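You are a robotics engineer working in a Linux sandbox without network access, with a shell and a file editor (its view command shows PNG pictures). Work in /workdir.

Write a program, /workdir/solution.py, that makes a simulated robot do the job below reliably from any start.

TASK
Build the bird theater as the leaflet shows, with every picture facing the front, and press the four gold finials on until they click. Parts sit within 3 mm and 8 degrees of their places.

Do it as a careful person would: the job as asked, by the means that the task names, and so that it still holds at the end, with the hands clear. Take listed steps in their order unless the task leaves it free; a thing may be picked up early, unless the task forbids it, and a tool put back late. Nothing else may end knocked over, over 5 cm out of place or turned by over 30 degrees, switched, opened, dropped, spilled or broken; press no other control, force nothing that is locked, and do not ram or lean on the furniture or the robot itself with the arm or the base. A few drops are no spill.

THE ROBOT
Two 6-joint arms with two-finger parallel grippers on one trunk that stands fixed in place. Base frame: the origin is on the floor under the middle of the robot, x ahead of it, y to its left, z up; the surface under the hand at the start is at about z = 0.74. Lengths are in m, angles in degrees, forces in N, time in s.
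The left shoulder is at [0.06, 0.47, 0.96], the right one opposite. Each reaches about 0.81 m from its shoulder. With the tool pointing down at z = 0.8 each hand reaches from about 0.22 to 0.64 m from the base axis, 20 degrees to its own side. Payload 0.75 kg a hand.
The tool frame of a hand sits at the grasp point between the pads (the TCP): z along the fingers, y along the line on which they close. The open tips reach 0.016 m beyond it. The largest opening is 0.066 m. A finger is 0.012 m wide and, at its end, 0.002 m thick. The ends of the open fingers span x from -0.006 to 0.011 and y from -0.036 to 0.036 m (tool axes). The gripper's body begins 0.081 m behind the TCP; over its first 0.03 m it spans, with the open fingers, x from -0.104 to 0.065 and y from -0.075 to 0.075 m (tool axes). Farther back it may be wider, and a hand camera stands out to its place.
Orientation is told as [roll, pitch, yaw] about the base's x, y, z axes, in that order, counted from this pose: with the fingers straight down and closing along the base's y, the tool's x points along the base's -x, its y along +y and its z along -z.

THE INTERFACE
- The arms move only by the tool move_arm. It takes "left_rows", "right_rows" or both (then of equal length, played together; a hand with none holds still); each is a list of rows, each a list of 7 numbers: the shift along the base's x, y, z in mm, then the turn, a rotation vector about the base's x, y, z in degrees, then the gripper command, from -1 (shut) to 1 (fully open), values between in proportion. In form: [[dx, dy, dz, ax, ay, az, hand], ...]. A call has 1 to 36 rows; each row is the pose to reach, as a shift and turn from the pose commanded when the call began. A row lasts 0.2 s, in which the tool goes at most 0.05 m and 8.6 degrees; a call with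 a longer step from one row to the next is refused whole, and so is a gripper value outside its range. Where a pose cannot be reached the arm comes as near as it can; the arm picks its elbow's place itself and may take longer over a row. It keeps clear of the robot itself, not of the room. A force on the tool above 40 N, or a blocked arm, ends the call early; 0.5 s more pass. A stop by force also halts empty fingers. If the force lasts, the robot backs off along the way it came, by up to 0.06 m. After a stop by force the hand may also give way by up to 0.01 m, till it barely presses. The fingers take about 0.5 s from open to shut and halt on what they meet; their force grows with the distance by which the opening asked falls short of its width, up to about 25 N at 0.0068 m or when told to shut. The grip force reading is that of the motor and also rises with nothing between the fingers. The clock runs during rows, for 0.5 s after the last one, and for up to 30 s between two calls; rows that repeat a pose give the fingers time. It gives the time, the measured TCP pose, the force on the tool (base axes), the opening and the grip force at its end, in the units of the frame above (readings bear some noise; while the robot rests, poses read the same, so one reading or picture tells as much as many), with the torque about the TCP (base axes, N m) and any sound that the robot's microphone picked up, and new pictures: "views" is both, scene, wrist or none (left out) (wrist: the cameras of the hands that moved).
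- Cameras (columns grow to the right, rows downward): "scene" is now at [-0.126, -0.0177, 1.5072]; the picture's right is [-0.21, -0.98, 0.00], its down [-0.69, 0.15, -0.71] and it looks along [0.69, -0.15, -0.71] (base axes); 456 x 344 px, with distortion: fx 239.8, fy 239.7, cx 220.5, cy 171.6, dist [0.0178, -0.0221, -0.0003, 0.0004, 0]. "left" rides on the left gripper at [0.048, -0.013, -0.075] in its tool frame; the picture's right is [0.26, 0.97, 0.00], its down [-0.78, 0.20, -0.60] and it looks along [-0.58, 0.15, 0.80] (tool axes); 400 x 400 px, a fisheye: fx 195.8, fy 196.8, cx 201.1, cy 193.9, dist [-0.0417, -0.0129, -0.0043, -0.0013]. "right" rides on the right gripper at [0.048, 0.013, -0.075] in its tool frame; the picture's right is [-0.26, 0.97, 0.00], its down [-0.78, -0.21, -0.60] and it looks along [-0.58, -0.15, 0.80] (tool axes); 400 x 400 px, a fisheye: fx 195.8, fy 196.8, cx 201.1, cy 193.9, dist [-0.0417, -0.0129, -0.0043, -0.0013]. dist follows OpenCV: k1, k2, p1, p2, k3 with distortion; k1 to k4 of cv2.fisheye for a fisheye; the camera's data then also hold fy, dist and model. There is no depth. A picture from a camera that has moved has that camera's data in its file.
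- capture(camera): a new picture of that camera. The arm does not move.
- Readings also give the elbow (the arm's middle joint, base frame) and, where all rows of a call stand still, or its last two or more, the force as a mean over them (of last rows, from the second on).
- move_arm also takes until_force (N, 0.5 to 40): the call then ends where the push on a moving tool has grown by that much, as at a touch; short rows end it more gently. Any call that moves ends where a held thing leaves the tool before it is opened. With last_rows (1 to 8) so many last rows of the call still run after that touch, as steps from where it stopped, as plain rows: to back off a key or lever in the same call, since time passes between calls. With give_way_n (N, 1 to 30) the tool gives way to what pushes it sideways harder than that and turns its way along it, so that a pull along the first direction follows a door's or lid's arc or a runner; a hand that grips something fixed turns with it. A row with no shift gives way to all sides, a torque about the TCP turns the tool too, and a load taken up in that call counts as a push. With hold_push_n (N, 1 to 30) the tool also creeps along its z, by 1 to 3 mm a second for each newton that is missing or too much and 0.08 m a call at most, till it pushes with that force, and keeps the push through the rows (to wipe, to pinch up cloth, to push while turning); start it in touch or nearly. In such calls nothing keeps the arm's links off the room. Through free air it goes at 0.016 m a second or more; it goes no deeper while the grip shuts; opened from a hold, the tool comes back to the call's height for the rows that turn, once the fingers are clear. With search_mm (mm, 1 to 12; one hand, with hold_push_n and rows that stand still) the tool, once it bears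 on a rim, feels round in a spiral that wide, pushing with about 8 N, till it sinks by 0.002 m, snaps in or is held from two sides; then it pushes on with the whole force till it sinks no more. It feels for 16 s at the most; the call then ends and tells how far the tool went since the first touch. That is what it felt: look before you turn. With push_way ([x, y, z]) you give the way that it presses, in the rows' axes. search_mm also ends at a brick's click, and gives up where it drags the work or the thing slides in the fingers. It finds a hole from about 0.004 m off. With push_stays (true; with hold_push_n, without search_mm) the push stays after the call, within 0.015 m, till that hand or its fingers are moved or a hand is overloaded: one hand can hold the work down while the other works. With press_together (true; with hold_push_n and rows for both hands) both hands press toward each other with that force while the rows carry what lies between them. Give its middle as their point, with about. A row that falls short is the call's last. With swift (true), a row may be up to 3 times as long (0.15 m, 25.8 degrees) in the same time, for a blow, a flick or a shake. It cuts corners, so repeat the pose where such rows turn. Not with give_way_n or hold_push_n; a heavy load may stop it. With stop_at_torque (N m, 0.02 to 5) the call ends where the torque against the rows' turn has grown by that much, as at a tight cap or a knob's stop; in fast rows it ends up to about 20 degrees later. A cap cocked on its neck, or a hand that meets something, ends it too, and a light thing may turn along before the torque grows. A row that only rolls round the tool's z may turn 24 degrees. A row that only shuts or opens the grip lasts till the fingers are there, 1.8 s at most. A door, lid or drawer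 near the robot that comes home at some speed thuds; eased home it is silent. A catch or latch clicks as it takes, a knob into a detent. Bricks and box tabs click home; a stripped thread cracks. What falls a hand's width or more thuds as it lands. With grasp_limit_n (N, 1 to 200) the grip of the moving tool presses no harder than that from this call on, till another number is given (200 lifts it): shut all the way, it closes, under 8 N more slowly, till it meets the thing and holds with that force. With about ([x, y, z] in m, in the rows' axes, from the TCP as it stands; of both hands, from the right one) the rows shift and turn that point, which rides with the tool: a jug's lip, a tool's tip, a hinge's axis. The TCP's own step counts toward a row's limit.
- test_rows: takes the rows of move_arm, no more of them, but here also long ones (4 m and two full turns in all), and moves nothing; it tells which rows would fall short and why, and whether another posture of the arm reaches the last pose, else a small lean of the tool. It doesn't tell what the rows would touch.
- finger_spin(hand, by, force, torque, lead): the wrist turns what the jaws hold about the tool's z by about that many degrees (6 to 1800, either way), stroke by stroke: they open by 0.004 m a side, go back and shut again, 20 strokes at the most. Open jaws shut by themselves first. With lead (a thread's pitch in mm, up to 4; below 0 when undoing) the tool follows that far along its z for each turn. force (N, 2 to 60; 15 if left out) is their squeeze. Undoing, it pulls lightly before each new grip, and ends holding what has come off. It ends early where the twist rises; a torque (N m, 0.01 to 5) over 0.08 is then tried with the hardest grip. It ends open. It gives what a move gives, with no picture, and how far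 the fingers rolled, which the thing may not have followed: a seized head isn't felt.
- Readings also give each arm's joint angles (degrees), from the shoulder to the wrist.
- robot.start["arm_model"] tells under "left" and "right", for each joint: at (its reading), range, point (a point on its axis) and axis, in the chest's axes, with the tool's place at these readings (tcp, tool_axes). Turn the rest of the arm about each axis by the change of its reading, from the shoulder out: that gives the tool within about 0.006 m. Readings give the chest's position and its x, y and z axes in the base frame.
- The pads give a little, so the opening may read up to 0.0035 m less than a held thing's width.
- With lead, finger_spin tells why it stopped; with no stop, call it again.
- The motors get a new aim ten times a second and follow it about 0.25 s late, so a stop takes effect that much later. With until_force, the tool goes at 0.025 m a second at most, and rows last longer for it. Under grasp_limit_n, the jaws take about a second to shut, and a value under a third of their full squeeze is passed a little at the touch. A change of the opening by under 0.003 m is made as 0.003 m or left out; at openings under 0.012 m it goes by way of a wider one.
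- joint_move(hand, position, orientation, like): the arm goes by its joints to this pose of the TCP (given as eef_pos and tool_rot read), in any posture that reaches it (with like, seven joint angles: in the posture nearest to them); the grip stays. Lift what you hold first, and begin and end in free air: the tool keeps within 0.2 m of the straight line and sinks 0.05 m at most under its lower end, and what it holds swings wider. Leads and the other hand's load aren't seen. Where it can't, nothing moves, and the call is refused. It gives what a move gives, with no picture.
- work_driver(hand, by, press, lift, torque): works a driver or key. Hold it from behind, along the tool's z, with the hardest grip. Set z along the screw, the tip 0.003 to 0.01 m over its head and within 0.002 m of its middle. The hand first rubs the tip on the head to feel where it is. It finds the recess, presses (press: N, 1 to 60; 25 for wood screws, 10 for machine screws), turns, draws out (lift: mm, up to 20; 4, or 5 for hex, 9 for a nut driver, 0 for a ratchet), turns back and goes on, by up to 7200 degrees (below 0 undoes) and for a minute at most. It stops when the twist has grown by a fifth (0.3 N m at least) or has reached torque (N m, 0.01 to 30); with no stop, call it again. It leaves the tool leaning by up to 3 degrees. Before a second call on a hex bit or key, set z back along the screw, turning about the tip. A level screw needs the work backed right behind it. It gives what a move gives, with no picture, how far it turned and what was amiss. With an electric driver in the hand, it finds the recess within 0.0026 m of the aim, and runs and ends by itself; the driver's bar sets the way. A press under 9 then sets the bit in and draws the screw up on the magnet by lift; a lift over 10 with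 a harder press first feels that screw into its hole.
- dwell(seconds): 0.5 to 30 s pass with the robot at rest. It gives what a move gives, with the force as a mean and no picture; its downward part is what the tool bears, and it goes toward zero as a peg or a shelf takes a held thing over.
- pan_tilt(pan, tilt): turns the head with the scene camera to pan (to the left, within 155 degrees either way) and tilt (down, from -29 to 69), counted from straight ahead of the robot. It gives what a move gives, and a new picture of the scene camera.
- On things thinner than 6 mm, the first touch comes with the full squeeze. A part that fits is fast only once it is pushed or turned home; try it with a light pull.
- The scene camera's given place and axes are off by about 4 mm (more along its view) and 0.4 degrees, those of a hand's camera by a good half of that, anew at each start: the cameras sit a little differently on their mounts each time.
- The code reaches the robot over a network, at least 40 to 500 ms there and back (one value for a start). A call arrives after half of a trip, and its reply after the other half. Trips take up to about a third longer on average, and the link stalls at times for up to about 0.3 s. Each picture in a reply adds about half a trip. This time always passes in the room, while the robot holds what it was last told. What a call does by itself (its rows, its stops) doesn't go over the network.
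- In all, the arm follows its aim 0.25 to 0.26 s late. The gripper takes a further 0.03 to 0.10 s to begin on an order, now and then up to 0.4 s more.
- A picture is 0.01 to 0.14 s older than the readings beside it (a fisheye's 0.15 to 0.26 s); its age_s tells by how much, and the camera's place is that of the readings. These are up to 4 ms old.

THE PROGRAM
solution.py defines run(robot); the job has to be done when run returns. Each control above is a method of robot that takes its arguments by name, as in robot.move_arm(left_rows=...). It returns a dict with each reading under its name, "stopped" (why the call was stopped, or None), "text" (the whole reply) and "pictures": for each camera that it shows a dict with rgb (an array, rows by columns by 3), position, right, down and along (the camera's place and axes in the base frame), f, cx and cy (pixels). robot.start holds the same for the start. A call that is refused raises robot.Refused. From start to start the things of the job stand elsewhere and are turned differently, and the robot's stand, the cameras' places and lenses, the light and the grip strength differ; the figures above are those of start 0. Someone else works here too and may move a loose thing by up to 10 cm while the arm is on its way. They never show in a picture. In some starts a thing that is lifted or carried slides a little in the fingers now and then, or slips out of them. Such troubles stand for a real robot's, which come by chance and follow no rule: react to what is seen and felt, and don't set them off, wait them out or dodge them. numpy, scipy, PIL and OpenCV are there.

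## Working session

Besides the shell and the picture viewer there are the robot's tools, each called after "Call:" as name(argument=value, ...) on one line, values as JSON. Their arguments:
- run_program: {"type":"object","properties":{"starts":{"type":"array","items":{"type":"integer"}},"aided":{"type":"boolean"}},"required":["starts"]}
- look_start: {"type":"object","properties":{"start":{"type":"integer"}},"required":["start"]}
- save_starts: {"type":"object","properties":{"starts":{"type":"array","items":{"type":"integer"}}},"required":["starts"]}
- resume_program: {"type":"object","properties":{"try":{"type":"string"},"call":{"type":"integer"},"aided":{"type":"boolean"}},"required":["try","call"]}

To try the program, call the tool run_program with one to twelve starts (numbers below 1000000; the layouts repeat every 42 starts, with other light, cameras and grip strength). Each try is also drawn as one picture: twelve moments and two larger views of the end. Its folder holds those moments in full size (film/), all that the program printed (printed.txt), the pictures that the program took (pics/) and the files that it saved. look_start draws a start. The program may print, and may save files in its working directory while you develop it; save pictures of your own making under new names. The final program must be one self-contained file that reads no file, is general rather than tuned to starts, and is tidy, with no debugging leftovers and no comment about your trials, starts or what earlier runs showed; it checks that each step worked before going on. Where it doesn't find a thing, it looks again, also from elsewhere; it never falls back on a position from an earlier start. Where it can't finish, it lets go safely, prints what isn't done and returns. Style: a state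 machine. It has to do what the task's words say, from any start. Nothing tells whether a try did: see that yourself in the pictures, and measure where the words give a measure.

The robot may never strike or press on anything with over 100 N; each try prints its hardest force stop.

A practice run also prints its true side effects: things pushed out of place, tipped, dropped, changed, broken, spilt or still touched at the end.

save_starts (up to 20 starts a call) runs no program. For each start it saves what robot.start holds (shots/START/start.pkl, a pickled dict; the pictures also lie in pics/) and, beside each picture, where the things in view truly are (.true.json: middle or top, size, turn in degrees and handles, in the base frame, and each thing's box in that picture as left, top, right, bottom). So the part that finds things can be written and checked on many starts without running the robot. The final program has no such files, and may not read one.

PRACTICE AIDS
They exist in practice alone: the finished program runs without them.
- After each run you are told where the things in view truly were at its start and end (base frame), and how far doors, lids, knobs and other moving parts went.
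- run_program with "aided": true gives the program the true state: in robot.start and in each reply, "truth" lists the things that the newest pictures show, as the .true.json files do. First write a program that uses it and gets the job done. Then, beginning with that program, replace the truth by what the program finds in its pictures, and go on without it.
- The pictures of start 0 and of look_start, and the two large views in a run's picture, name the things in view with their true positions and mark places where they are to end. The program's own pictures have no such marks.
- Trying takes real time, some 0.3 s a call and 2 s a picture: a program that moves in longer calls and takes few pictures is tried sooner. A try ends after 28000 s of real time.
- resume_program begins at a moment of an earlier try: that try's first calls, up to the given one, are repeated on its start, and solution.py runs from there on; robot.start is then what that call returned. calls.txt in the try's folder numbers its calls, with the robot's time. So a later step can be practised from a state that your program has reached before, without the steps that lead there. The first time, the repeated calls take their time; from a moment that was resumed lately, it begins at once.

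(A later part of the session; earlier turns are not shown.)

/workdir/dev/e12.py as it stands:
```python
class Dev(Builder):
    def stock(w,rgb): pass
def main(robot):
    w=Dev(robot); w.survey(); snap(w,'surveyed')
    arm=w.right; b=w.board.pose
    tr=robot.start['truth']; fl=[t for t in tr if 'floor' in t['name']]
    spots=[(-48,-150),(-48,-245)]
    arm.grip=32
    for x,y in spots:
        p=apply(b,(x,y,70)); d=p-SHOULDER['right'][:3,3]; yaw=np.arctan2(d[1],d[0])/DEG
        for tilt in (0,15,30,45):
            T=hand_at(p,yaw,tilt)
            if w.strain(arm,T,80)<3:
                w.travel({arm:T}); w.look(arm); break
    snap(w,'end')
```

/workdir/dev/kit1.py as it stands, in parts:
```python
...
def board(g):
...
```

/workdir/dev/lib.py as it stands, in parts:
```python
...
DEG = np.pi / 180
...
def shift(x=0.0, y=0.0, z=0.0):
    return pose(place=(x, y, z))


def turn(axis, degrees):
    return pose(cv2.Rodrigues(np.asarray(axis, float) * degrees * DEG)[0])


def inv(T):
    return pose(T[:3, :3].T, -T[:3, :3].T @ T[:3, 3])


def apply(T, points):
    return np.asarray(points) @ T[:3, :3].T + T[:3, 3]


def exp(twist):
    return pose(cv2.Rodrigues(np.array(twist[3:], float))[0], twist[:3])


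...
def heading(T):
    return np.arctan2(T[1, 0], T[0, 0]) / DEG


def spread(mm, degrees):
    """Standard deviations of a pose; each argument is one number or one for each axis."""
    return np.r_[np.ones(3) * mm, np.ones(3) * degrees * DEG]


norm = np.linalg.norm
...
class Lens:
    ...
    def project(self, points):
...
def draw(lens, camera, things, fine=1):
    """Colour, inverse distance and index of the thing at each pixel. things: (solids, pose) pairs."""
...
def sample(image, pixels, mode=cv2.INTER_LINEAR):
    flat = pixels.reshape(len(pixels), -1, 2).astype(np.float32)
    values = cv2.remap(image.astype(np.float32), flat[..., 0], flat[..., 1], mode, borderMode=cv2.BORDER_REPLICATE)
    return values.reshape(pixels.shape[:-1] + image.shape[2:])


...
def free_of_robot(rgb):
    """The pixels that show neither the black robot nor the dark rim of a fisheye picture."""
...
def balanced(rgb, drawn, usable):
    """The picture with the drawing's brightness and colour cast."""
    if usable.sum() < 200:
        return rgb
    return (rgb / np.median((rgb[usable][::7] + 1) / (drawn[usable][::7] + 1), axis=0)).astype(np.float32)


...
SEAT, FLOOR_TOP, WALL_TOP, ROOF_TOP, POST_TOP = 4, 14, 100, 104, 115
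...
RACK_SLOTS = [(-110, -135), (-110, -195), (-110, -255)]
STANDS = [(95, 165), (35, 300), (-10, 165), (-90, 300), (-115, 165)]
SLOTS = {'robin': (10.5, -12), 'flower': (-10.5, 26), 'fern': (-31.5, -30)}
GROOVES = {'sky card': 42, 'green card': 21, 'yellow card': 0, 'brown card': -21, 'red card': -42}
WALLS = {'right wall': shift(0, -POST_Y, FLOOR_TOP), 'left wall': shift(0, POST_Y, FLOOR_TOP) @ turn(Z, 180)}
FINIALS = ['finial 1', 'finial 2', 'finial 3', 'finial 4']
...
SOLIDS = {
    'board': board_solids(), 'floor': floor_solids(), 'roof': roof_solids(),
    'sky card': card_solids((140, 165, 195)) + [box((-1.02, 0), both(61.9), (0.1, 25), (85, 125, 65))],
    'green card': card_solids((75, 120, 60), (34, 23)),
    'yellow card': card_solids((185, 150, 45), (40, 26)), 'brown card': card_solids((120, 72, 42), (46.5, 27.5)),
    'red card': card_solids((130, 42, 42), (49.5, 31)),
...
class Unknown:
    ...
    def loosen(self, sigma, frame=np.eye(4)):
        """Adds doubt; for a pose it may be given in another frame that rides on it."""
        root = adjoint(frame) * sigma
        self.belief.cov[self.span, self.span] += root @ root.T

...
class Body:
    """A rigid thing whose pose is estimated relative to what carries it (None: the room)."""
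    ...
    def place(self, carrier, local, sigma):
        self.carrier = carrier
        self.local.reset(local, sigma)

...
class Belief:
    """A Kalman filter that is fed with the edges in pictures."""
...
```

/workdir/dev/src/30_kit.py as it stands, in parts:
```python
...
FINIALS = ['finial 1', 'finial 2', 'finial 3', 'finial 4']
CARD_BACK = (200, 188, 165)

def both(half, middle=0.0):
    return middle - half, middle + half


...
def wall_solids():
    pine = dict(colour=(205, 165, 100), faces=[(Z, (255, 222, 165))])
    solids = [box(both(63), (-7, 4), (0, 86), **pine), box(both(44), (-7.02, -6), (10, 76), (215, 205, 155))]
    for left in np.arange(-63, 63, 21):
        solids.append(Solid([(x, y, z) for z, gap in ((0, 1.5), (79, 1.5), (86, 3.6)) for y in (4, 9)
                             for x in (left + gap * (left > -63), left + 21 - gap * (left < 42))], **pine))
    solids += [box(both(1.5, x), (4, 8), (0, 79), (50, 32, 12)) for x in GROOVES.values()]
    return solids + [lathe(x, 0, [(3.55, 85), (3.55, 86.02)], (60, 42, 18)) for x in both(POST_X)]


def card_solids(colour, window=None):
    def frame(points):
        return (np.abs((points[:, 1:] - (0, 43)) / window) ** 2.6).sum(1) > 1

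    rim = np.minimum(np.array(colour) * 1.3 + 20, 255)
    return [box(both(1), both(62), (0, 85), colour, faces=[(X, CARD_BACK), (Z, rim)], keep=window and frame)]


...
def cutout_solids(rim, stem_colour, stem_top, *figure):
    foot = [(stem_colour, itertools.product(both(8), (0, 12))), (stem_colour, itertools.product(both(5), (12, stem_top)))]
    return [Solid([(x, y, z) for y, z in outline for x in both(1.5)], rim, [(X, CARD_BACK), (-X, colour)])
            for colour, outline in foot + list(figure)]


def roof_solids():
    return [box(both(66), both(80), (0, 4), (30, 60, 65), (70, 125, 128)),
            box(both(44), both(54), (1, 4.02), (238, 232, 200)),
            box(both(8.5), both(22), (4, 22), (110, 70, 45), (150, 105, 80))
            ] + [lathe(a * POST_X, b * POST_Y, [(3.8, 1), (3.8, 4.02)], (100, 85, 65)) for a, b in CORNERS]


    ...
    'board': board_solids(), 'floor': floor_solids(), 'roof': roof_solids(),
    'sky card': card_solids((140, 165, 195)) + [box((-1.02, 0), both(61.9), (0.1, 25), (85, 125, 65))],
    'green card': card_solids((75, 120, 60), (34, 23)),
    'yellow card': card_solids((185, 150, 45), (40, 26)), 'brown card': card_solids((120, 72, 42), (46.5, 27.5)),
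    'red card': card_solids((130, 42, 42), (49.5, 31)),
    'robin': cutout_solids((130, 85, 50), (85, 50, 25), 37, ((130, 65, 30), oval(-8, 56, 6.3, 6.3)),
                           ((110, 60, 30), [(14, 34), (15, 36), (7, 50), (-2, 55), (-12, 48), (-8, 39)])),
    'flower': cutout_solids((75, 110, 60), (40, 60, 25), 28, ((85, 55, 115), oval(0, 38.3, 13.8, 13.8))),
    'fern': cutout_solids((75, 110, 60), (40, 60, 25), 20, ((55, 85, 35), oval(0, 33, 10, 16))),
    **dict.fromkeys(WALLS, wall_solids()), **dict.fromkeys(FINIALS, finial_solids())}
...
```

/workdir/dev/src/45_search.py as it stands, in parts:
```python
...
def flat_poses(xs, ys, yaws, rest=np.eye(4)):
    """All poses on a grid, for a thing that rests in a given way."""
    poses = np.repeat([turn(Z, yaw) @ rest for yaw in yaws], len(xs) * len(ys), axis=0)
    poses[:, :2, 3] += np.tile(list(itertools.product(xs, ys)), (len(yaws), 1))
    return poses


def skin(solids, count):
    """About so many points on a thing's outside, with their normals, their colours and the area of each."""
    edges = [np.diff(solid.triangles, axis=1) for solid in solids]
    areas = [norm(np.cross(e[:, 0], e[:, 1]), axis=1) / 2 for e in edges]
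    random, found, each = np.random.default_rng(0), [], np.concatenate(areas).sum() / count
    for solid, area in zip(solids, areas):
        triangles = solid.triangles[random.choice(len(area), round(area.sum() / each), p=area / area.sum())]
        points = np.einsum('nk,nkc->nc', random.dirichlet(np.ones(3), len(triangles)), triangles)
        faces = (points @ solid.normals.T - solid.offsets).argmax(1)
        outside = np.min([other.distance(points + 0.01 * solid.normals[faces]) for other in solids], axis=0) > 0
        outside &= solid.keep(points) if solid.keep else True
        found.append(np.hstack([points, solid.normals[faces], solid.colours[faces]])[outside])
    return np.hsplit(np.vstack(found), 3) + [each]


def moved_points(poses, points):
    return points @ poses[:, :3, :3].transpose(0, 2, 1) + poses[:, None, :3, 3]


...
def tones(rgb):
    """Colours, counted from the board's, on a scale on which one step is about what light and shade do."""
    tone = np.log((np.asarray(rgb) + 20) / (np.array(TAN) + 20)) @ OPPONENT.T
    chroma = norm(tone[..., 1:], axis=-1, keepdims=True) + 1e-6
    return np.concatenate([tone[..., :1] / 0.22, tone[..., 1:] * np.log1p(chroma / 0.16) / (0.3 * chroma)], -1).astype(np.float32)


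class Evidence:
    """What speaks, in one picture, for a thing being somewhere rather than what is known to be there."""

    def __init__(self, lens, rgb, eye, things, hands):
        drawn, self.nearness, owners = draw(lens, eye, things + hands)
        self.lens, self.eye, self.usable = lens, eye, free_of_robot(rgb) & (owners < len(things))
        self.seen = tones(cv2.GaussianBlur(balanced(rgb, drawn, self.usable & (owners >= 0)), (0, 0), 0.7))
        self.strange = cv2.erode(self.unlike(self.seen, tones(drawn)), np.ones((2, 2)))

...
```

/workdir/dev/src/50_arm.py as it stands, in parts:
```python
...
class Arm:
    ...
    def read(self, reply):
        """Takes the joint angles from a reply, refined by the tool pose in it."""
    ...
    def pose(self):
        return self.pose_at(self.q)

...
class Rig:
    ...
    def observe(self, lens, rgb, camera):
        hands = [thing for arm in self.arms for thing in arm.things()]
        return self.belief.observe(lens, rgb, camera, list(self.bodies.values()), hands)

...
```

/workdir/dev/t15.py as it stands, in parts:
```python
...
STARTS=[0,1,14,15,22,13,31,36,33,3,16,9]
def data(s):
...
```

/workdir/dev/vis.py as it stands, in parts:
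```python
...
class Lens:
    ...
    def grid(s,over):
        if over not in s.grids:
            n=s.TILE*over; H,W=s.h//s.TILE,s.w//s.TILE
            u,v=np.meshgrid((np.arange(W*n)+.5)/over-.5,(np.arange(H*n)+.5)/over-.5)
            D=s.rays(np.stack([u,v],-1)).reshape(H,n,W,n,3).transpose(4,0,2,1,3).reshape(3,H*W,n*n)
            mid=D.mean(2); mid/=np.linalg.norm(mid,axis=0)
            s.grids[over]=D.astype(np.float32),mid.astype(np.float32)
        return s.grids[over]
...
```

View /workdir/w/a.png

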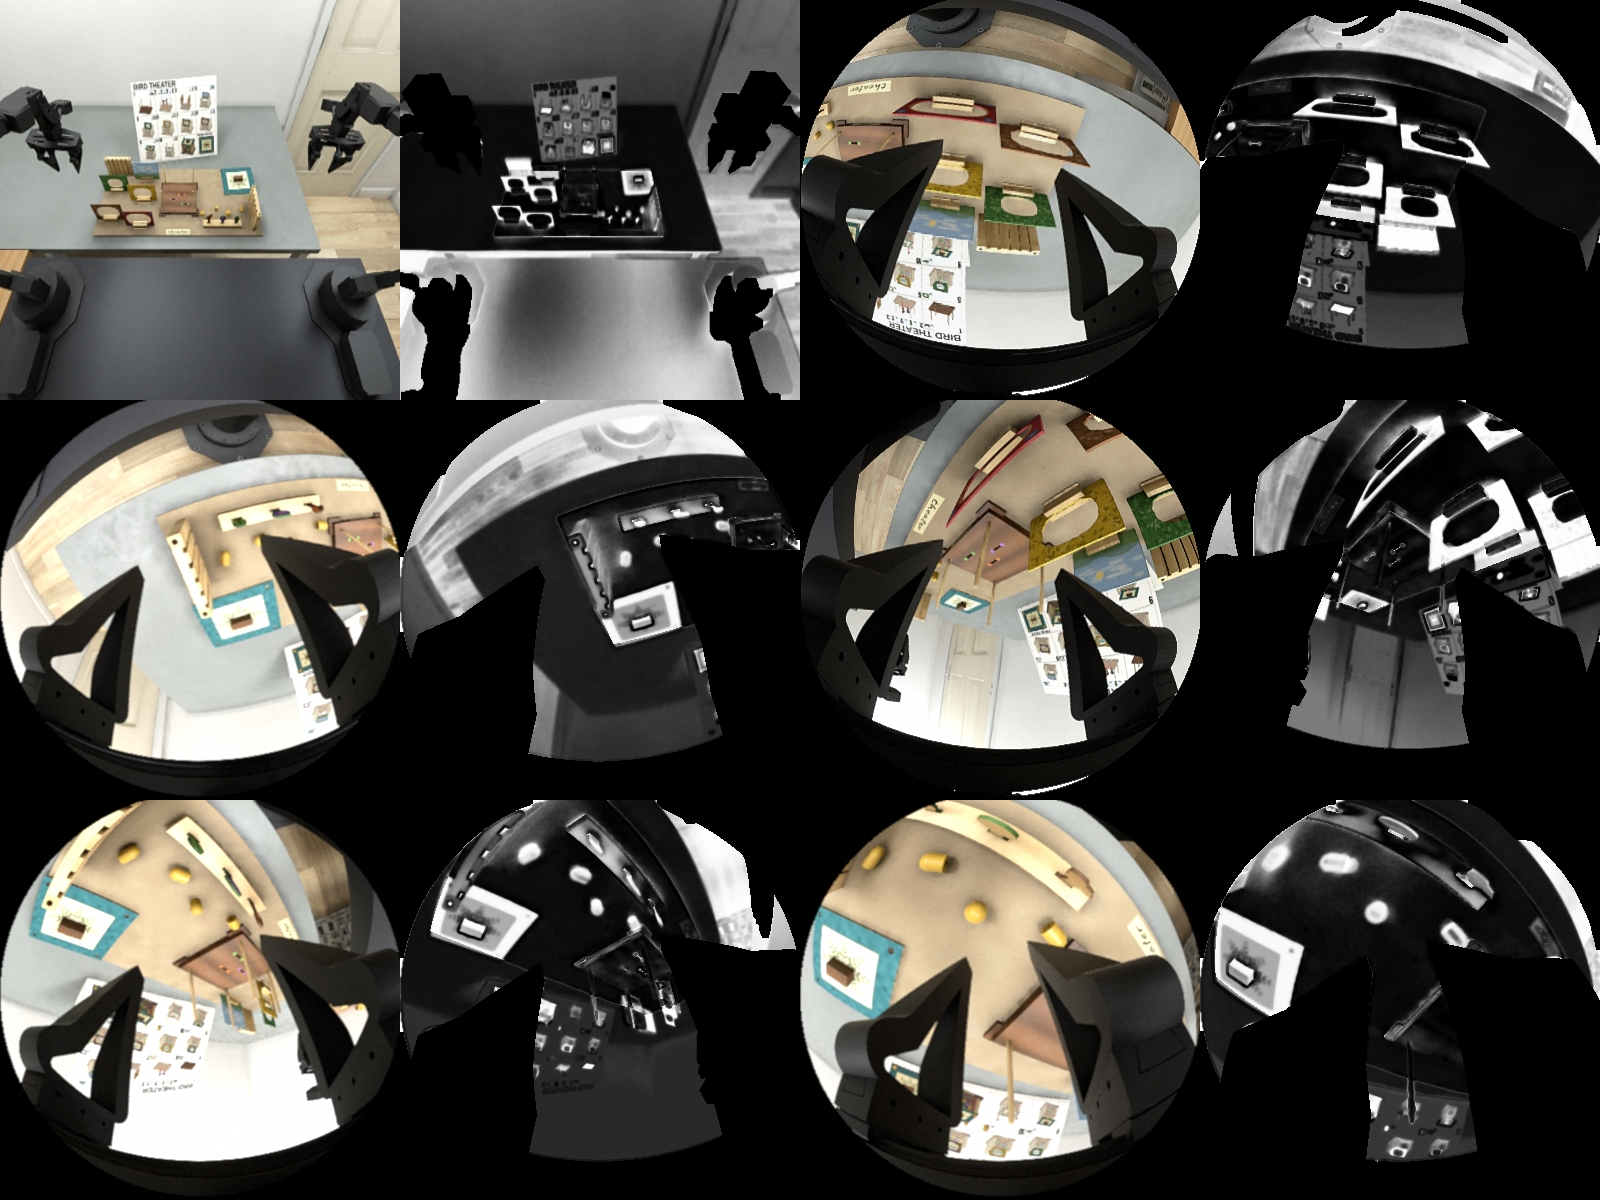

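```bash
cd /workdir/dev; python3 - <<'E'
p='src/45_search.py'; s=open(p).read()
a=s.index("class Evidence:")
s=s[:a]+'''class View:
    """A picture, with the camera's pose and the hands' solids counted from the board."""

    def __init__(self, lens, rgb, eye, hands):
        self.lens, self.rgb, self.eye, self.hands = lens, rgb, eye, hands
        self.nearness = self.usable = self.seen = self.strange = None

    @staticmethod
    def unlike(seen, expected):
        return 1 - np.exp(-((seen - expected) ** 2).sum(-1) / 8)

    def expect(self, known):
        """Finds the pixels that the known things do not account for."""
        drawn, self.nearness, owners = draw(self.lens, self.eye, [(SOLIDS[name], T) for name, T in known.items()] + self.hands)
        self.usable = free_of_robot(self.rgb) & (owners < len(known))
        self.seen = tones(cv2.GaussianBlur(balanced(self.rgb, drawn, self.usable & (owners >= 0)), (0, 0), 0.7))
        self.strange = cv2.erode(self.unlike(self.seen, tones(drawn)), np.ones((2, 2)))

    def rate(self, name, poses, count):
        """For each pose of a part, how many pixels it accounts for, and how many would show it."""
        points, normals, colours, area = SKINS[name]
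        area *= max(1, len(points) / count)
        points, normals, colours = [values[:count].astype(np.float32) for values in (points, normals, colours)]
        layers, rates = np.dstack([self.seen, self.strange]), []
        for some in np.array_split(poses.astype(np.float32), len(poses) * len(points) // 100000 + 1):
            local = inv(self.eye).astype(np.float32) @ some
            seen = moved_points(local, points)
            far, pixels = norm(seen, axis=2), self.lens.project(seen)
            size = np.maximum(-((normals @ local[:, :3, :3].transpose(0, 2, 1)) * seen).sum(2), 0) / far ** 3
            size *= sample(self.usable, pixels) * (sample(self.nearness, pixels, cv2.INTER_NEAREST) * (far - 8) < 1)
            size *= (np.abs(pixels / (self.lens.width, self.lens.height) - 0.5) < 0.5).all(2)
            expected, shown = tones(colours * (0.72 + 0.28 * (some[:, 2, :3] @ normals.T))[..., None]), sample(layers, pixels)
            rates.append([(size * (shown[..., 3] - self.unlike(shown[..., :3], expected))).sum(1), size.sum(1)])
        return np.hstack(rates) * area * self.lens.focal[0] ** 2


def rate(views, name, poses, count=1000):
    """How much speaks for each pose of a part: about 1 if all its pixels are accounted for by it alone."""
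    gains, sizes = np.array([view.rate(name, poses, count) for view in views]).transpose(1, 0, 2)
    weights = 1 / np.sqrt(sizes + 30)
    return (gains * weights).sum(0) / ((sizes * weights).sum(0) + 0.5 * np.median((sizes * weights).sum(0)) + 2)


def climb(views, name, T, pitch, angle):
    """The best pose near a given one, for a part that stays flat on what it lies on, and its rating."""
    for part in (0.45, 0.2, 0.1):
        steps = np.arange(-1, 2) * part
        poses = shift(*T[:3, 3]) @ flat_poses(steps * pitch, steps * pitch, steps * angle) @ pose(T[:3, :3])
        rates = rate(views, name, poses, 400)
        T = poses[rates.argmax()]
    return T, rates.max()


SKINS = {name: skin(solids, 900 if name in WALLS else 350) for name, solids in SOLIDS.items() if name != 'board'}
'''
s=s.replace("    return np.hsplit(np.vstack(found), 3) + [each]","    return np.hsplit(random.permutation(np.vstack(found)), 3) + [each]")
open(p,'w').write(s)
E
./mk e12.py; cat > t16.py <<'E'
from t15 import *
def tdiff(name,T,tr):
    key={'roof':'roof','wall':'wall','finial':'finial'}; k=[v for a,v in key.items() if a in name][0]
    c=apply(T,{'roof':(0,0,11),'wall':(0,1,43),'finial':(0,0,11)}[k]); t=min([t for t in tr if k in t[0]],key=lambda t:norm(t[1][:2]-c[:2]))
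    return '%s d=%.0f yaw %.0f/%.0f'%(name,norm(t[1][:2]-c[:2]),heading(T),t[2])
if __name__=='__main__':
  for s in STARTS:
    V,tr=data(s); V=[View(*v) for v in V[:9]]; known={'board':np.eye(4),'floor':np.eye(4)}; t0=time.time(); out=[]
    for v in V: v.expect(known)
    for names,seats in ((GROOVES,STANDS),(SLOTS,RACK_SLOTS)):
        poses=np.array([shift(x,y,SEAT)@turn(Z,a) for x,y in seats for a in (0,180)])
        R=np.array([rate(V,n,poses) for n in names])
        if s in (0,15): print(R)
        for k,n in enumerate(names):
            known[n]=poses[2*k]; out.append('%.2f/%.2f'%(R[k,2*k],np.delete(R[k],2*k).max()))
    print(s,' '.join(out),'%.1fs'%(time.time()-t0))
    out=[]
    for n in ('roof','left wall','right wall'):
        for v in V: v.expect(known)
        poses=flat_poses(range(-130,131,20),range(-350,351,20),range(0,180,30 if n=='roof' else 15))
        r=rate([V[k] for k in (0,3,4,7,8)],n,poses,40); c=[climb(V,n,poses[k],20,20) for k in np.argsort(-r)[:5]]
        T,sc=max(c,key=lambda x:x[1]); known[n]=T; out.append(tdiff(n,T,tr)+' %.2f'%sc)
    print('   ',out,'%.1fs'%(time.time()-t0))
E
python3 t16.py
```

```text
[[ 0.03 -0.05 -0.22 -0.13 -0.28 -0.2  -0.44 -0.27 -0.43 -0.32]
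 [-0.3  -0.09  0.36 -0.06 -0.19 -0.18 -0.35 -0.26 -0.36 -0.3 ]
 [-0.41 -0.1  -0.1  -0.08  0.28 -0.12 -0.2  -0.23 -0.31 -0.28]
 [-0.4  -0.1  -0.11 -0.07 -0.03 -0.12  0.17 -0.12 -0.06 -0.18]
 [-0.43 -0.11 -0.12 -0.08 -0.15 -0.15 -0.14 -0.19 -0.11 -0.22]]
[[-0.03 -0.25 -0.27 -0.17 -0.28 -0.26]
 [-0.35 -0.36 -0.02 -0.06 -0.21 -0.23]
 [-0.35 -0.33 -0.15 -0.04 -0.01 -0.09]]
0 0.03/-0.05 0.36/-0.06 0.28/-0.08 0.17/-0.03 -0.11/-0.08 -0.03/-0.17 -0.02/-0.06 -0.01/-0.04 0.8s
    ['roof d=1 yaw 2/-90 0.33', 'left wall d=1 yaw 88/-180 0.38', 'right wall d=4 yaw -2/90 0.25'] 6.6s
1 0.02/-0.05 0.36/-0.06 0.34/-0.06 0.17/0.02 -0.09/-0.06 0.01/-0.14 -0.00/-0.05 0.03/-0.04 0.7s
    ['roof d=7 yaw 75/2 0.12', 'left wall d=1 yaw 86/-180 0.38', 'right wall d=4 yaw -2/90 0.23'] 5.2s
14 -0.03/-0.09 0.29/-0.05 0.34/-0.06 0.19/-0.00 -0.04/-0.06 -0.07/-0.20 -0.14/-0.16 -0.07/-0.15 0.7s
    ['roof d=3 yaw 3/-90 0.31', 'left wall d=1 yaw 83/-180 0.37', 'right wall d=4 yaw -2/90 0.14'] 6.1s
[[ 0.02 -0.05 -0.22 -0.13 -0.37 -0.23 -0.35 -0.19 -0.37 -0.27]
 [-0.39 -0.11  0.29 -0.07 -0.22 -0.19 -0.28 -0.21 -0.3  -0.27]
 [-0.44 -0.12 -0.1  -0.09  0.32 -0.12 -0.14 -0.18 -0.26 -0.25]
 [-0.46 -0.12 -0.12 -0.09 -0.02 -0.11  0.21 -0.08 -0.03 -0.14]
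 [-0.47 -0.13 -0.13 -0.1  -0.14 -0.13 -0.09 -0.16 -0.04 -0.18]]
[[-0.1  -0.23 -0.26 -0.18 -0.19 -0.18]
 [-0.38 -0.38 -0.12 -0.09 -0.17 -0.17]
 [-0.39 -0.36 -0.19 -0.08 -0.05 -0.11]]
15 0.02/-0.05 0.29/-0.07 0.32/-0.09 0.21/-0.02 -0.04/-0.09 -0.10/-0.18 -0.12/-0.09 -0.05/-0.08 0.8s
    ['roof d=0 yaw 7/94 0.27', 'left wall d=1 yaw 88/-180 0.36', 'right wall d=4 yaw 0/90 0.07'] 8.6s
22 0.04/-0.05 0.34/-0.06 0.30/-0.07 0.19/-0.03 -0.09/-0.08 0.01/-0.17 0.02/-0.07 -0.02/-0.05 2.1s
    ['roof d=1 yaw 2/-90 0.35', 'left wall d=1 yaw 88/-180 0.37', 'right wall d=4 yaw -0/90 0.23'] 8.0s
13 -0.01/-0.06 0.30/-0.06 0.33/-0.07 0.20/-0.02 -0.07/-0.08 -0.05/-0.16 -0.07/-0.09 -0.02/-0.09 1.2s
    ['roof d=5 yaw 15/-90 0.26', 'left wall d=1 yaw 85/-180 0.36', 'right wall d=4 yaw 0/90 0.11'] 6.1s
31 0.03/-0.08 0.31/-0.07 0.28/-0.06 0.20/-0.02 -0.10/-0.07 0.10/-0.14 0.06/-0.06 -0.05/-0.04 0.9s
    ['roof d=1 yaw 2/-90 0.35', 'left wall d=1 yaw 86/-180 0.37', 'right wall d=2 yaw -3/90 0.29'] 8.7s
36 -0.02/-0.07 0.28/-0.07 0.30/-0.09 0.16/-0.04 -0.09/-0.09 -0.13/-0.22 -0.15/-0.13 -0.08/-0.13 1.7s
    ['roof d=17 yaw 90/-90 0.18', 'left wall d=3 yaw 82/-180 0.37', 'right wall d=4 yaw 0/90 0.11'] 7.8s
33 -0.04/-0.09 0.31/-0.05 0.34/-0.06 0.20/-0.01 -0.02/-0.06 -0.08/-0.19 -0.14/-0.15 -0.01/-0.13 0.7s
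    ['roof d=3 yaw 103/8 0.31', 'left wall d=5 yaw 86/-180 0.37', 'right wall d=4 yaw -2/90 0.13'] 5.7s
3 0.03/-0.05 0.33/-0.06 0.24/-0.08 0.19/-0.04 -0.10/-0.08 -0.02/-0.17 -0.01/-0.06 -0.00/-0.04 1.2s
    ['roof d=1 yaw 101/-170 0.33', 'left wall d=3 yaw 87/-180 0.34', 'right wall d=4 yaw 0/90 0.22'] 6.8s
16 -0.01/-0.04 0.28/-0.06 0.30/-0.08 0.10/-0.03 -0.17/-0.08 -0.06/-0.18 -0.07/-0.07 -0.07/-0.06 1.1s
    ['roof d=1 yaw 3/-90 0.33', 'left wall d=3 yaw 84/-180 0.33', 'right wall d=4 yaw -2/90 0.17'] 7.7s
9 0.05/-0.06 0.34/-0.07 0.30/-0.07 0.19/-0.04 -0.13/-0.08 0.04/-0.18 0.00/-0.08 -0.12/-0.05 0.9s
    ['roof d=1 yaw 2/-90 0.35', 'left wall d=1 yaw 90/-180 0.36', 'right wall d=1 yaw -3/90 0.28'] 6.4s
```

```bash
cd /workdir/dev; cat > t17.py <<'E'
from t15 import *
import collections
acc=collections.defaultdict(list)
for s in STARTS:
    V,tr=data(s); V=[View(*v) for v in V]; known={'board':np.eye(4),'floor':np.eye(4)}
    for names,seats in ((GROOVES,STANDS),(SLOTS,RACK_SLOTS)):
        for n,(x,y) in zip(names,seats): known[n]=shift(x,y,SEAT)
    known['right wall']=shift(-70,-335); known['left wall']=shift(122,300)@turn(Z,90)
    r=[t for t in tr if 'roof' in t[0]][0]; known['roof']=shift(*r[1][:2])@turn(Z,r[2]+90)
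    for n,t in zip(FINIALS,[t for t in tr if 'finial' in t[0] and t[3]<10]): known[n]=shift(*t[1][:2])
    per=collections.defaultdict(list)
    for v in V[1:]:
        things=[(SOLIDS[n],T) for n,T in known.items()]
        drawn,near,own=draw(v.lens,v.eye,things+v.hands); us=free_of_robot(v.rgb)&(own<len(known))
        bal=balanced(v.rgb,drawn,us&(own==0))
        flat=(cv2.dilate(drawn,np.ones((3,3)))-cv2.erode(drawn,np.ones((3,3)))).max(2)<(1)
        for k,n in enumerate(known):
            m=us&(own==k)&(flat|('finial' in n))
            if 'finial' in n: per['finial',(0,0,0)].append(bal[cv2.erode(m.astype(np.uint8),np.ones((3,3)))>0]); continue
            cols=drawn[m].round().astype(int)
            for c in np.unique(cols,axis=0): per[n,tuple(c)].append(bal[m][(cols==c).all(1)])
    for k,l in per.items():
        a=np.vstack(l)
        if len(a)>25: acc[k].append(np.r_[np.median(a,0),len(a)])
for k in sorted(acc):
    a=np.array(acc[k])
    if len(a)>4: print(k[0],np.array(k[1]),'seen',np.median(a[:,:3],0).round(),'sd',a[:,:3].std(0).round(),int(a[:,3].mean()))
E
python3 t17.py
```

```text
board [65 40 29] seen [28. 14.  3.] sd [9. 8. 5.] 43
board [101  79  50] seen [74. 62. 45.] sd [7. 6. 6.] 252
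board [108  86  47] seen [106.  78.  41.] sd [4. 4. 4.] 1643
board [122  97  54] seen [93. 69. 36.] sd [7. 6. 5.] 470
board [140 105  88] seen [122.  96.  78.] sd [3. 3. 3.] 635
board [190 165 128] seen [192. 166. 128.] sd [1. 1. 0.] 175733
board [235 205 155] seen [242. 213. 157.] sd [5. 4. 4.] 3154
board [250 215 155] seen [253. 223. 167.] sd [10.  3.  2.] 13433
board [255 245 180] seen [240. 225. 176.] sd [7. 6. 6.] 2661
brown card [86 52 30] seen [84. 51. 23.] sd [5. 4. 3.] 4370
fern [40 61 25] seen [69. 83. 30.] sd [6. 6. 4.] 254
fern [ 74 109  59] seen [ 88. 110.  71.] sd [4. 5. 4.] 32
fern [144 135 119] seen [191. 154. 100.] sd [5. 4. 4.] 94
finial [0 0 0] seen [188. 145.  55.] sd [9. 8. 4.] 2546
floor [65 40 29] seen [51. 28. 10.] sd [7. 6. 4.] 744
floor [165 122  95] seen [166. 125.  93.] sd [3. 3. 2.] 11570
floor [169 137  86] seen [183. 149. 100.] sd [5. 5. 4.] 969
flower [29 43 18] seen [34. 38. 17.] sd [5. 4. 4.] 40
flower [61 40 83] seen [85. 60. 84.] sd [4. 3. 6.] 239
flower [ 71 105  57] seen [115. 137.  78.] sd [9. 7. 6.] 40
flower [ 75 109  60] seen [122. 148.  87.] sd [9. 8. 5.] 70
flower [144 135 119] seen [195. 160. 104.] sd [9. 8. 7.] 147
green card [54 86 43] seen [50. 78. 32.] sd [3. 3. 2.] 6479
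left wall [148 119  72] seen [142. 111.  65.] sd [4. 3. 2.] 4158
left wall [255 222 165] seen [252. 241. 192.] sd [11.  8.  6.] 232
red card [94 30 30] seen [84. 24. 19.] sd [6. 6. 5.] 1927
right wall [36 23  9] seen [45. 28.  6.] sd [5. 4. 3.] 204
right wall [60 42 18] seen [51. 32.  8.] sd [11. 10.  7.] 53
right wall [148 119  72] seen [143. 112.  66.] sd [5. 5. 3.] 11513
right wall [164 132  80] seen [99. 74. 40.] sd [9. 8. 7.] 104
right wall [255 222 165] seen [263. 250. 196.] sd [16. 15.  8.] 3432
robin [61 36 18] seen [53. 29. 10.] sd [4. 3. 3.] 44
robin [79 43 22] seen [66. 43. 20.] sd [5. 3. 2.] 68
robin [144 135 119] seen [186. 146.  93.] sd [6. 4. 4.] 122
roof [ 70 125 128] seen [ 83. 143. 141.] sd [2. 3. 3.] 11911
roof [79 50 32] seen [69. 47. 21.] sd [2. 2. 3.] 776
roof [100  85  65] seen [88. 83. 66.] sd [7. 5. 6.] 41
roof [150 105  80] seen [155. 114.  80.] sd [3. 3. 3.] 638
roof [238 232 200] seen [255. 251. 227.] sd [15. 15. 11.] 9179
sky card [61 90 47] seen [67. 80. 40.] sd [4. 3. 3.] 465
sky card [101 119 140] seen [127. 141. 145.] sd [4. 4. 5.] 3773
yellow card [133 108  32] seen [143. 109.  24.] sd [5. 4. 3.] 3212
```

```bash
cd /workdir/dev; cat > t18.py <<'E'
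from t15 import *
V,tr=data(16); V=[View(*v) for v in V]; known={'board':np.eye(4),'floor':np.eye(4)}
ims=[]
for v in V: v.expect(known)
for n,T in (('red card',shift(*STANDS[4],SEAT)),('robin',shift(*RACK_SLOTS[0],SEAT)),('flower',shift(*RACK_SLOTS[1],SEAT)),('sky card',shift(*STANDS[0],SEAT))):
    print(n,[tuple(v.rate(n,T[None],1000)[:,0].round().astype(int).tolist()) for v in V])
def zoomv(v,T,n,P,half):
    eye=v.eye; z=P-eye[:3,3]; d=norm(z); z=z/d; x=np.cross(z,Z); x/=norm(x); y=np.cross(z,x)
    u,w=np.meshgrid(np.linspace(-half,half,260),np.linspace(-half,half,260))
    m=v.lens.project((u[...,None]*x+w[...,None]*y+d*z)@eye[:3,:3]).astype(np.float32)
    dr=draw(v.lens,eye,[(SOLIDS[a],b) for a,b in {**known,n:T}.items()]+v.hands,2)[0]
    f=lambda im:np.clip(cv2.remap(im[...,::-1].astype(np.float32),m[...,0],m[...,1],cv2.INTER_LANCZOS4),0,255).astype(np.uint8)
    return [f(v.rgb),f(dr)]
T=shift(*STANDS[4],SEAT)
for k in (0,1,7): ims+=zoomv(V[k],T,'red card',apply(T,(0,0,43)),80)
T=shift(*RACK_SLOTS[0],SEAT)
for k in (0,2,8): ims+=zoomv(V[k],T,'robin',apply(T,(0,-20,30)),60)
cv2.imwrite('../w/a.png',grid(ims,6))
E
python3 t18.py
```

```text
red card [(-61, 192), (-190, 1015), (-13, 34), (-199, 455), (-46, 72), (-222, 1119), (0, 0), (-135, 1674), (-90, 138), (-85, 132), (0, 0)]
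robin [(-9, 34), (-3, 11), (8, 172), (-25, 32), (-31, 74), (0, 0), (19, 217), (-17, 35), (44, 268), (-131, 585), (-59, 247)]
flower [(-20, 35), (0, 0), (-10, 191), (-13, 18), (-25, 75), (0, 0), (4, 312), (0, 0), (13, 399), (-160, 478), (-136, 368)]
sky card [(25, 356), (-8, 1295), (-1, 3), (172, 1122), (-69, 419), (104, 2019), (-109, 655), (-169, 1810), (0, 0), (0, 0), (0, 0)]
```

View /workdir/w/a.png

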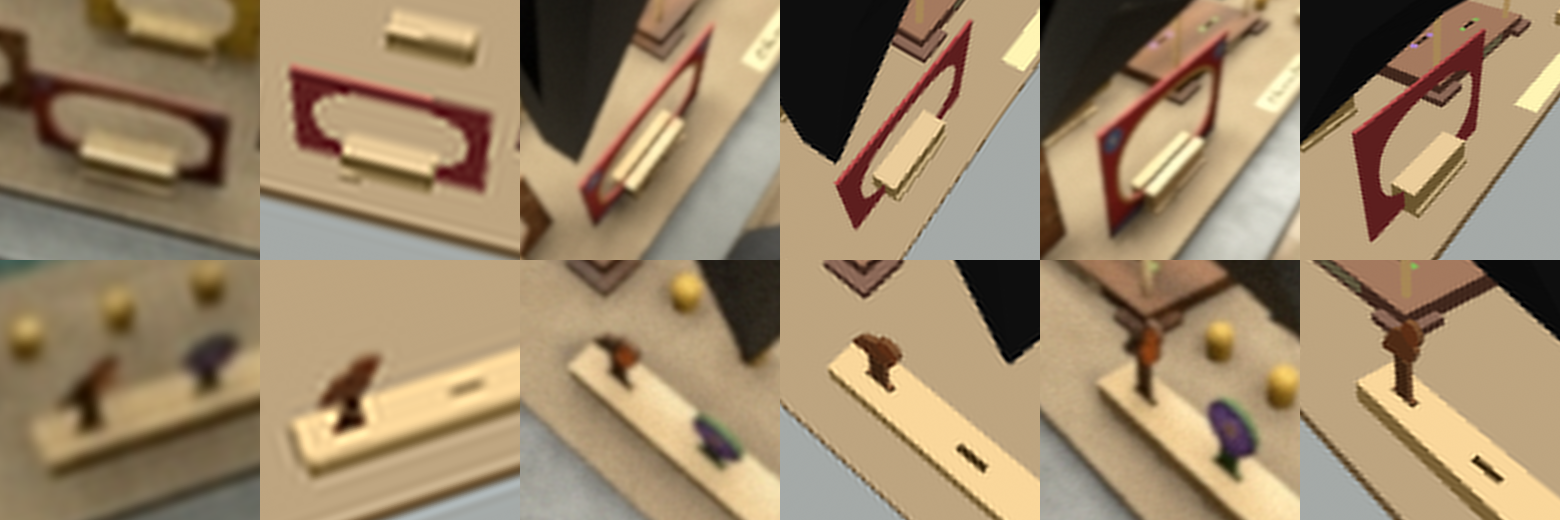

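```bash
cd /workdir/dev; python3 - <<'E'
p='src/45_search.py'; s=open(p).read()
a=s.index("class View:")
s=s[:a]+'''def unlike(seen, expected):
    return 1 - np.exp(-((seen - expected) ** 2).sum(-1) / 8)


class View:
    """A picture, with the camera's pose and the hands' solids counted from the board."""

    def __init__(self, lens, rgb, eye, hands):
        self.lens, self.rgb, self.eye, self.hands, self.free = lens, rgb, eye, hands, free_of_robot(rgb)
        self.drawn = self.nearness = self.usable = self.seen = self.plain = self.strange = None

    def expect(self, known):
        """Finds the pixels that the known things do not account for."""
        things = [(SOLIDS[name], T) for name, T in known.items()]
        self.drawn, self.nearness, owners = draw(self.lens, self.eye, things + self.hands)
        self.usable = self.free & (owners < len(things))
        self.seen = tones(cv2.GaussianBlur(balanced(self.rgb, self.drawn, self.usable & (owners >= 0)), (0, 0), 0.7))
        self.plain = tones(cv2.GaussianBlur(self.drawn, (0, 0), 1.1))
        self.strange = unlike(self.seen, self.plain)

    def skim(self, name, poses, count):
        """For many poses of a part, judged by some points on it: the pixels that it accounts for, and its size."""
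        points, normals, colours, area = SKINS[name]
        area *= max(1, len(points) / count)
        points, normals, colours = [values[:count].astype(np.float32) for values in (points, normals, colours)]
        layers, rates = np.dstack([self.seen, self.strange]), []
        for some in np.array_split(poses.astype(np.float32), len(poses) * len(points) // 100000 + 1):
            local = inv(self.eye).astype(np.float32) @ some
            seen = moved_points(local, points)
            far, pixels = norm(seen, axis=2), self.lens.project(seen)
            size = np.maximum(-((normals @ local[:, :3, :3].transpose(0, 2, 1)) * seen).sum(2), 0) / far ** 3
            size *= sample(self.usable, pixels) * (sample(self.nearness, pixels, cv2.INTER_NEAREST) * (far - 8) < 1)
            size *= (np.abs(pixels / (self.lens.width, self.lens.height) - 0.5) < 0.5).all(2)
            expected, shown = tones(colours * (0.72 + 0.28 * (some[:, 2, :3] @ normals.T))[..., None]), sample(layers, pixels)
            rates.append([(size * (shown[..., 3] - unlike(shown[..., :3], expected))).sum(1), size.sum(1)])
        return np.hstack(rates) * area * self.lens.focal[0] ** 2

    def weigh(self, name, T):
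        """By how many pixels a part makes the drawing more like the picture, and by how many it could."""
        rgb, nearness, _ = draw(self.lens, self.eye, [(SOLIDS[name], T)])
        x, y, width, height = cv2.boundingRect(cv2.dilate((nearness > self.nearness).astype(np.uint8), np.ones((13, 13))))
        if not width:
            return 0.0, 0.0
        crop = np.s_[y:y + height, x:x + width]
        drawn = np.where((nearness > self.nearness)[crop][..., None], rgb[crop], self.drawn[crop])
        drawn, plain = [tones(cv2.GaussianBlur(image, (0, 0), 1.1)) for image in (drawn, self.drawn[crop])]
        gain = unlike(self.seen[crop], plain) - unlike(self.seen[crop], drawn)
        return (gain * self.usable[crop]).sum(), (unlike(drawn, plain) * self.usable[crop]).sum()


Find = namedtuple('Find', 'gain presence pose')     # presence: from -1, surely not there, to 1, surely there


class Search:
    """Looks for a part in some views. All poses count from the board."""

    def __init__(self, views, known, name):
        self.views, self.known, self.name = views, known, name
        for view in views:
            view.expect(known)

    def weigh(self, T):
        gain, worth = np.sum([view.weigh(self.name, T) for view in self.views], axis=0)
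        return Find(gain, gain / (worth + 10), T)

    def skim(self, poses, count):
        gains, sizes = np.array([view.skim(self.name, poses, count) for view in self.views]).transpose(1, 0, 2)
        weights = 1 / np.sqrt(sizes + 30)
        sizes = (sizes * weights).sum(0)
        return (gains * weights).sum(0) / (sizes + 0.5 * np.median(sizes) + 2)

    def climb(self, T, pitch, angle):
        """The best pose near a given one, for a part that stays flat on what it lies on."""
        for part in (0.6, 0.4, 0.2, 0.1):
            steps = np.arange(-1, 2) * part
            poses = shift(*T[:3, 3]) @ flat_poses(steps * pitch, steps * pitch, steps * angle) @ pose(T[:3, :3])
            T = poses[self.skim(poses, 300).argmax()]
        return T

    def fit(self, T, sigma):
        """The pose fitted to the edges in the two views that show most of the part."""
        belief = Belief()
        bodies = [Body(belief, name, None, known, spread(0.3, 0.2)) for name, known in self.known.items()]
        part, eye = Body(belief, self.name, None, T, spread(0.1, 0.1)), Body(belief, 'camera', None, np.eye(4), spread(1, 1))
        part.local.loosen(sigma, level_frame(self.name, T))
        for view in sorted(self.views, key=lambda view: view.weigh(self.name, T)[1])[-2:]:
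            eye.place(None, view.eye, spread(0.5, 0.1))
            belief.observe(view.lens, view.rgb, eye, bodies + [part], view.hands)
        return part.pose

    def among(self, poses):
        return max(map(self.weigh, poses), key=lambda find: find.gain)

    def anywhere(self, xs=both(145), ys=both(365)):
        """The best pose in which the part rests freely on the board."""
        pitch, angle = (7, 30) if self.name in FINIALS else (18, 15)
        poses = np.vstack([flat_poses(np.arange(*xs, pitch), np.arange(*ys, pitch), range(0, turns, angle), rest)
                           for rest, turns in RESTS[self.name]])
        poses = poses[np.argsort(-self.skim(poses, 12 if self.name in FINIALS else 30))[:300]]
        poses = poses[np.argsort(-self.skim(poses, 200))[:6]]
        T = self.among([self.climb(T, pitch, angle) for T in poses]).pose
        middle = T @ level_frame(self.name, T)
        twins = [middle @ turn(Z, yaw) @ inv(middle) @ T for yaw in (0, 90 if self.name == 'roof' else 180)]
        return self.among([self.fit(twin, spread((3, 3, 0), (0, 0, 8 if self.name in FINIALS else 3))) for twin in twins])


def level_frame(name, T):
    """A frame in a part's middle that has the axes of what the part's pose counts from."""
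    return pose(T[:3, :3].T, MIDDLES[name])


def resting(name, turned):
    """The pose of a part that lies on the board, turned so, with its middle over the origin."""
    corners = apply(turned, np.vstack([solid.corners for solid in SOLIDS[name]]))
    return shift(*-apply(turned, MIDDLES[name])[:2], -corners[:, 2].min()) @ turned


SKINS = {name: skin(solids, 900 if name in WALLS else 350) for name, solids in SOLIDS.items() if name != 'board'}
MIDDLES = {name: (points.min(0) + points.max(0)) / 2 for name, (points, *_) in SKINS.items()}
SEATS = {name: [shift(x, y, SEAT) @ turn(Z, yaw) for x, y in seats for yaw in (0, 180)]
         for names, seats in ((GROOVES, STANDS), (SLOTS, RACK_SLOTS)) for name in names}
RESTS = {name: [(resting(name, turned), turns) for turned, turns in rests] for names, rests in (
    (['roof'], [(np.eye(4), 180)]),
    (WALLS, [(np.eye(4), 180)]),
    (FINIALS, [(np.eye(4), 1), (turn(Y, 90), 180)])) for name in names}
'''
open(p,'w').write(s)
p='src/30_kit.py'; s=open(p).read()
s=s.replace("(Z, (255, 222, 165))","(Z, (255, 238, 185))").replace("(70, 125, 128)","(80, 138, 138)").replace("(238, 232, 200)","(250, 246, 220)")
s=s.replace("card_solids((140, 165, 195))","card_solids((165, 188, 200))").replace("card_solids((185, 150, 45)","card_solids((195, 150, 38)").replace("card_solids((130, 42, 42)","card_solids((122, 38, 32)").replace("card_solids((75, 120, 60)","card_solids((72, 112, 50)").replace("card_solids((120, 72, 42)","card_solids((118, 71, 35)")
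s=s.replace("CARD_BACK = (200, 188, 165)","CARD_BACK = (240, 205, 145)").replace("((85, 55, 115), oval","((105, 72, 118), oval").replace("((55, 85, 35), oval","((78, 103, 40), oval").replace("'flower': cutout_solids((75, 110, 60)","'flower': cutout_solids((100, 130, 72)").replace("(85, 125, 65))],","(90, 115, 58))],")
open(p,'w').write(s)
E
./mk e12.py; cat > t16.py <<'E'
from t15 import *
def tdiff(name,f,tr):
    T=f.pose; k=[a for a in('roof','wall','finial') if a in name][0]
    c=apply(T,{'roof':(0,0,11),'wall':(0,1,43),'finial':(0,0,11)}[k]); t=min([t for t in tr if k in t[0]],key=lambda t:norm(t[1][:2]-c[:2]))
    if k=='finial': a='st' if T[2,2]>.5 else '%.0f'%(np.arctan2(T[1,2],T[0,2])/DEG); b='st' if t[3]<10 else '%.0f'%t[2]
    else: a='%.0f'%heading(T); b='%.0f'%t[2]
    return '%s d%.0f %s/%s p%.2f'%(name[:1]+name[-1],norm(t[1][:2]-c[:2]),a,b,f.presence)
if __name__=='__main__':
  for s in STARTS[int(sys.argv[1])::2]:
    V,tr=data(s); V=[View(*v) for v in V[:9]]; known={'board':np.eye(4),'floor':np.eye(4)}; t0=time.time(); out=[]
    for n in ['green card','yellow card','brown card','red card','sky card','flower','robin','fern']:
        S=Search(V,known,n); F=[S.weigh(T) for T in SEATS[n]]; k=2*list(GROOVES if n in GROOVES else SLOTS).index(n)
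        o=max(F[:k]+F[k+1:],key=lambda f:f.gain); known[n]=F[k].pose
        out.append('%d:%.2f/%d:%.2f'%(F[k].gain,F[k].presence,o.gain,o.presence))
    print(s,' '.join(out),'%.1fs'%(time.time()-t0)); out=[]
    for n in ['roof','left wall','right wall']+FINIALS:
        f=Search(V,known,n).anywhere(); known[n]=f.pose; out.append(tdiff(n,f,tr))
    print('   ',' | '.join(out),'%.1fs'%(time.time()-t0),flush=True)
E
export OMP_NUM_THREADS=1 OPENBLAS_NUM_THREADS=1; python3 t16.py 0 > /tmp/a & python3 t16.py 1 > /tmp/b; wait; cat /tmp/a /tmp/b
```

```text
0 8342:0.83/615:0.16 3467:0.86/721:0.54 4597:0.62/1402:0.58 1536:0.41/380:0.27 1314:0.63/-259:-0.64 687:0.76/168:0.39 400:0.61/5:0.01 475:0.72/162:0.52 6.5s
    rf d1 -0/-90 p0.80 | ll d1 90/-180 p0.93 | rl d1 -0/90 p0.84 | f1 d1 st/st p0.73 | f2 d1 st/st p0.66 | f3 d2 st/-131 p0.61 | f4 d1 st/st p0.66 31.5s
14 5916:0.77/487:0.13 5017:0.85/743:0.37 5138:0.69/950:0.17 2142:0.39/94:0.05 1260:0.58/-67:-0.07 404:0.63/70:0.30 336:0.65/53:0.22 564:0.61/152:0.46 7.4s
    rf d1 0/-90 p0.78 | ll d2 89/-180 p0.91 | rl d1 -0/90 p0.76 | f1 d0 113/-69 p0.76 | f2 d1 st/st p0.70 | f3 d1 111/-77 p0.67 | f4 d0 -66/84 p0.62 39.5s
22 8474:0.83/672:0.17 3533:0.84/689:0.46 4480:0.64/1144:0.49 1314:0.38/294:0.21 1231:0.60/-355:-0.55 661:0.75/194:0.46 397:0.62/-11:-0.03 340:0.61/115:0.44 5.4s
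    rf d1 -0/-90 p0.84 | ll d1 90/-180 p0.91 | rl d0 -0/90 p0.79 | f1 d0 74/-113 p0.68 | f2 d1 st/st p0.73 | f3 d0 35/-145 p0.63 | f4 d0 -172/8 p0.62 25.1s
31 7460:0.80/548:0.15 2865:0.88/472:0.43 5003:0.66/934:0.26 1454:0.39/212:0.16 657:0.55/-311:-0.78 846:0.75/161:0.35 617:0.66/-1:-0.00 352:0.63/90:0.40 4.3s
    rf d1 -0/-90 p0.83 | ll d1 90/-180 p0.90 | rl d2 0/90 p0.81 | f1 d0 107/-78 p0.71 | f2 d1 st/st p0.71 | f3 d1 st/st p0.68 | f4 d0 st/st p0.72 22.5s
33 5895:0.78/474:0.13 5058:0.85/763:0.37 5099:0.69/1052:0.19 2565:0.45/167:0.10 1208:0.53/31:0.03 432:0.71/62:0.27 361:0.61/51:0.18 673:0.70/169:0.50 4.3s
    rf d1 98/8 p0.82 | ll d2 90/-180 p0.92 | rl d0 -0/90 p0.75 | f1 d3 5/st p0.70 | f2 d3 19/st p0.66 | f3 d1 st/st p0.64 | f4 d1 st/st p0.57 21.5s
16 8171:0.79/803:0.19 4838:0.81/983:0.50 3920:0.60/1293:0.53 1233:0.32/262:0.15 1672:0.56/-346:-0.44 575:0.69/179:0.44 352:0.62/5:0.01 413:0.59/170:0.49 4.1s
    rf d1 -0/-90 p0.83 | ll d1 89/-180 p0.90 | rl d1 -0/90 p0.78 | f1 d1 st/st p0.75 | f2 d1 st/st p0.69 | f3 d1 st/st p0.63 | f4 d1 st/st p0.60 21.7s
1 7759:0.85/504:0.13 4311:0.84/624:0.39 5169:0.68/1032:0.39 1837:0.40/98:0.06 1367:0.66/-314:-0.34 784:0.78/154:0.36 474:0.66/7:0.02 618:0.74/168:0.47 6.3s
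    rf d0 92/2 p0.60 | ll d1 90/-180 p0.92 | rl d1 -0/90 p0.83 | f1 d0 -28/153 p0.70 | f2 d1 st/st p0.67 | f3 d1 -70/78 p0.59 | f4 d4 88/69 p0.52 39.6s
15 6161:0.82/495:0.16 6097:0.83/974:0.43 3970:0.69/826:0.35 1614:0.31/79:0.04 2840:0.64/-312:-0.34 403:0.63/170:0.51 305:0.67/96:0.34 410:0.66/182:0.55 8.6s
    rf d0 -176/94 p0.70 | ll d1 90/-180 p0.89 | rl d1 -1/90 p0.72 | f1 d1 163/-21 p0.70 | f2 d1 80/-102 p0.69 | f3 d1 st/st p0.64 | f4 d1 -59/108 p0.55 39.2s
13 6050:0.84/488:0.16 6139:0.86/976:0.44 4206:0.70/1006:0.18 2201:0.39/54:0.03 1998:0.58/-196:-0.24 596:0.76/123:0.38 425:0.70/81:0.24 554:0.70/188:0.52 4.6s
    rf d1 0/-90 p0.81 | ll d1 89/-180 p0.91 | rl d1 -0/90 p0.79 | f1 d1 st/st p0.68 | f2 d1 st/st p0.64 | f3 d1 st/st p0.67 | f4 d1 17/-164 p0.46 23.5s
36 6433:0.82/556:0.17 6061:0.83/1080:0.48 3659:0.64/920:0.41 1738:0.32/51:0.02 2362:0.58/-238:-0.25 428:0.61/136:0.40 329:0.64/87:0.28 402:0.59/165:0.49 4.3s
    rf d1 -0/-90 p0.80 | ll d1 89/-180 p0.91 | rl d1 -0/90 p0.73 | f1 d1 st/st p0.72 | f2 d1 st/st p0.67 | f3 d1 st/st p0.64 | f4 d2 st/54 p0.52 22.8s
3 8402:0.82/655:0.16 3265:0.83/655:0.47 4604:0.65/1097:0.47 1377:0.37/269:0.18 1150:0.61/-333:-0.47 687:0.77/176:0.43 397:0.62/-19:-0.05 451:0.70/147:0.49 4.2s
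    rf d1 100/-170 p0.82 | ll d1 90/-180 p0.88 | rl d1 -0/90 p0.78 | f1 d1 st/st p0.73 | f2 d1 st/st p0.75 | f3 d1 st/st p0.70 | f4 d1 st/st p0.66 22.2s
9 8485:0.84/633:0.18 3314:0.89/624:0.46 4427:0.67/977:0.46 1144:0.39/297:0.23 657:0.52/-272:-0.47 686:0.72/176:0.40 482:0.65/-13:-0.03 260:0.51/74:0.33 3.8s
    rf d1 -0/-90 p0.84 | ll d1 90/-180 p0.91 | rl d0 -0/90 p0.80 | f1 d1 st/st p0.71 | f2 d1 st/st p0.68 | f3 d1 st/st p0.68 | f4 d1 st/st p0.72 21.7s
```

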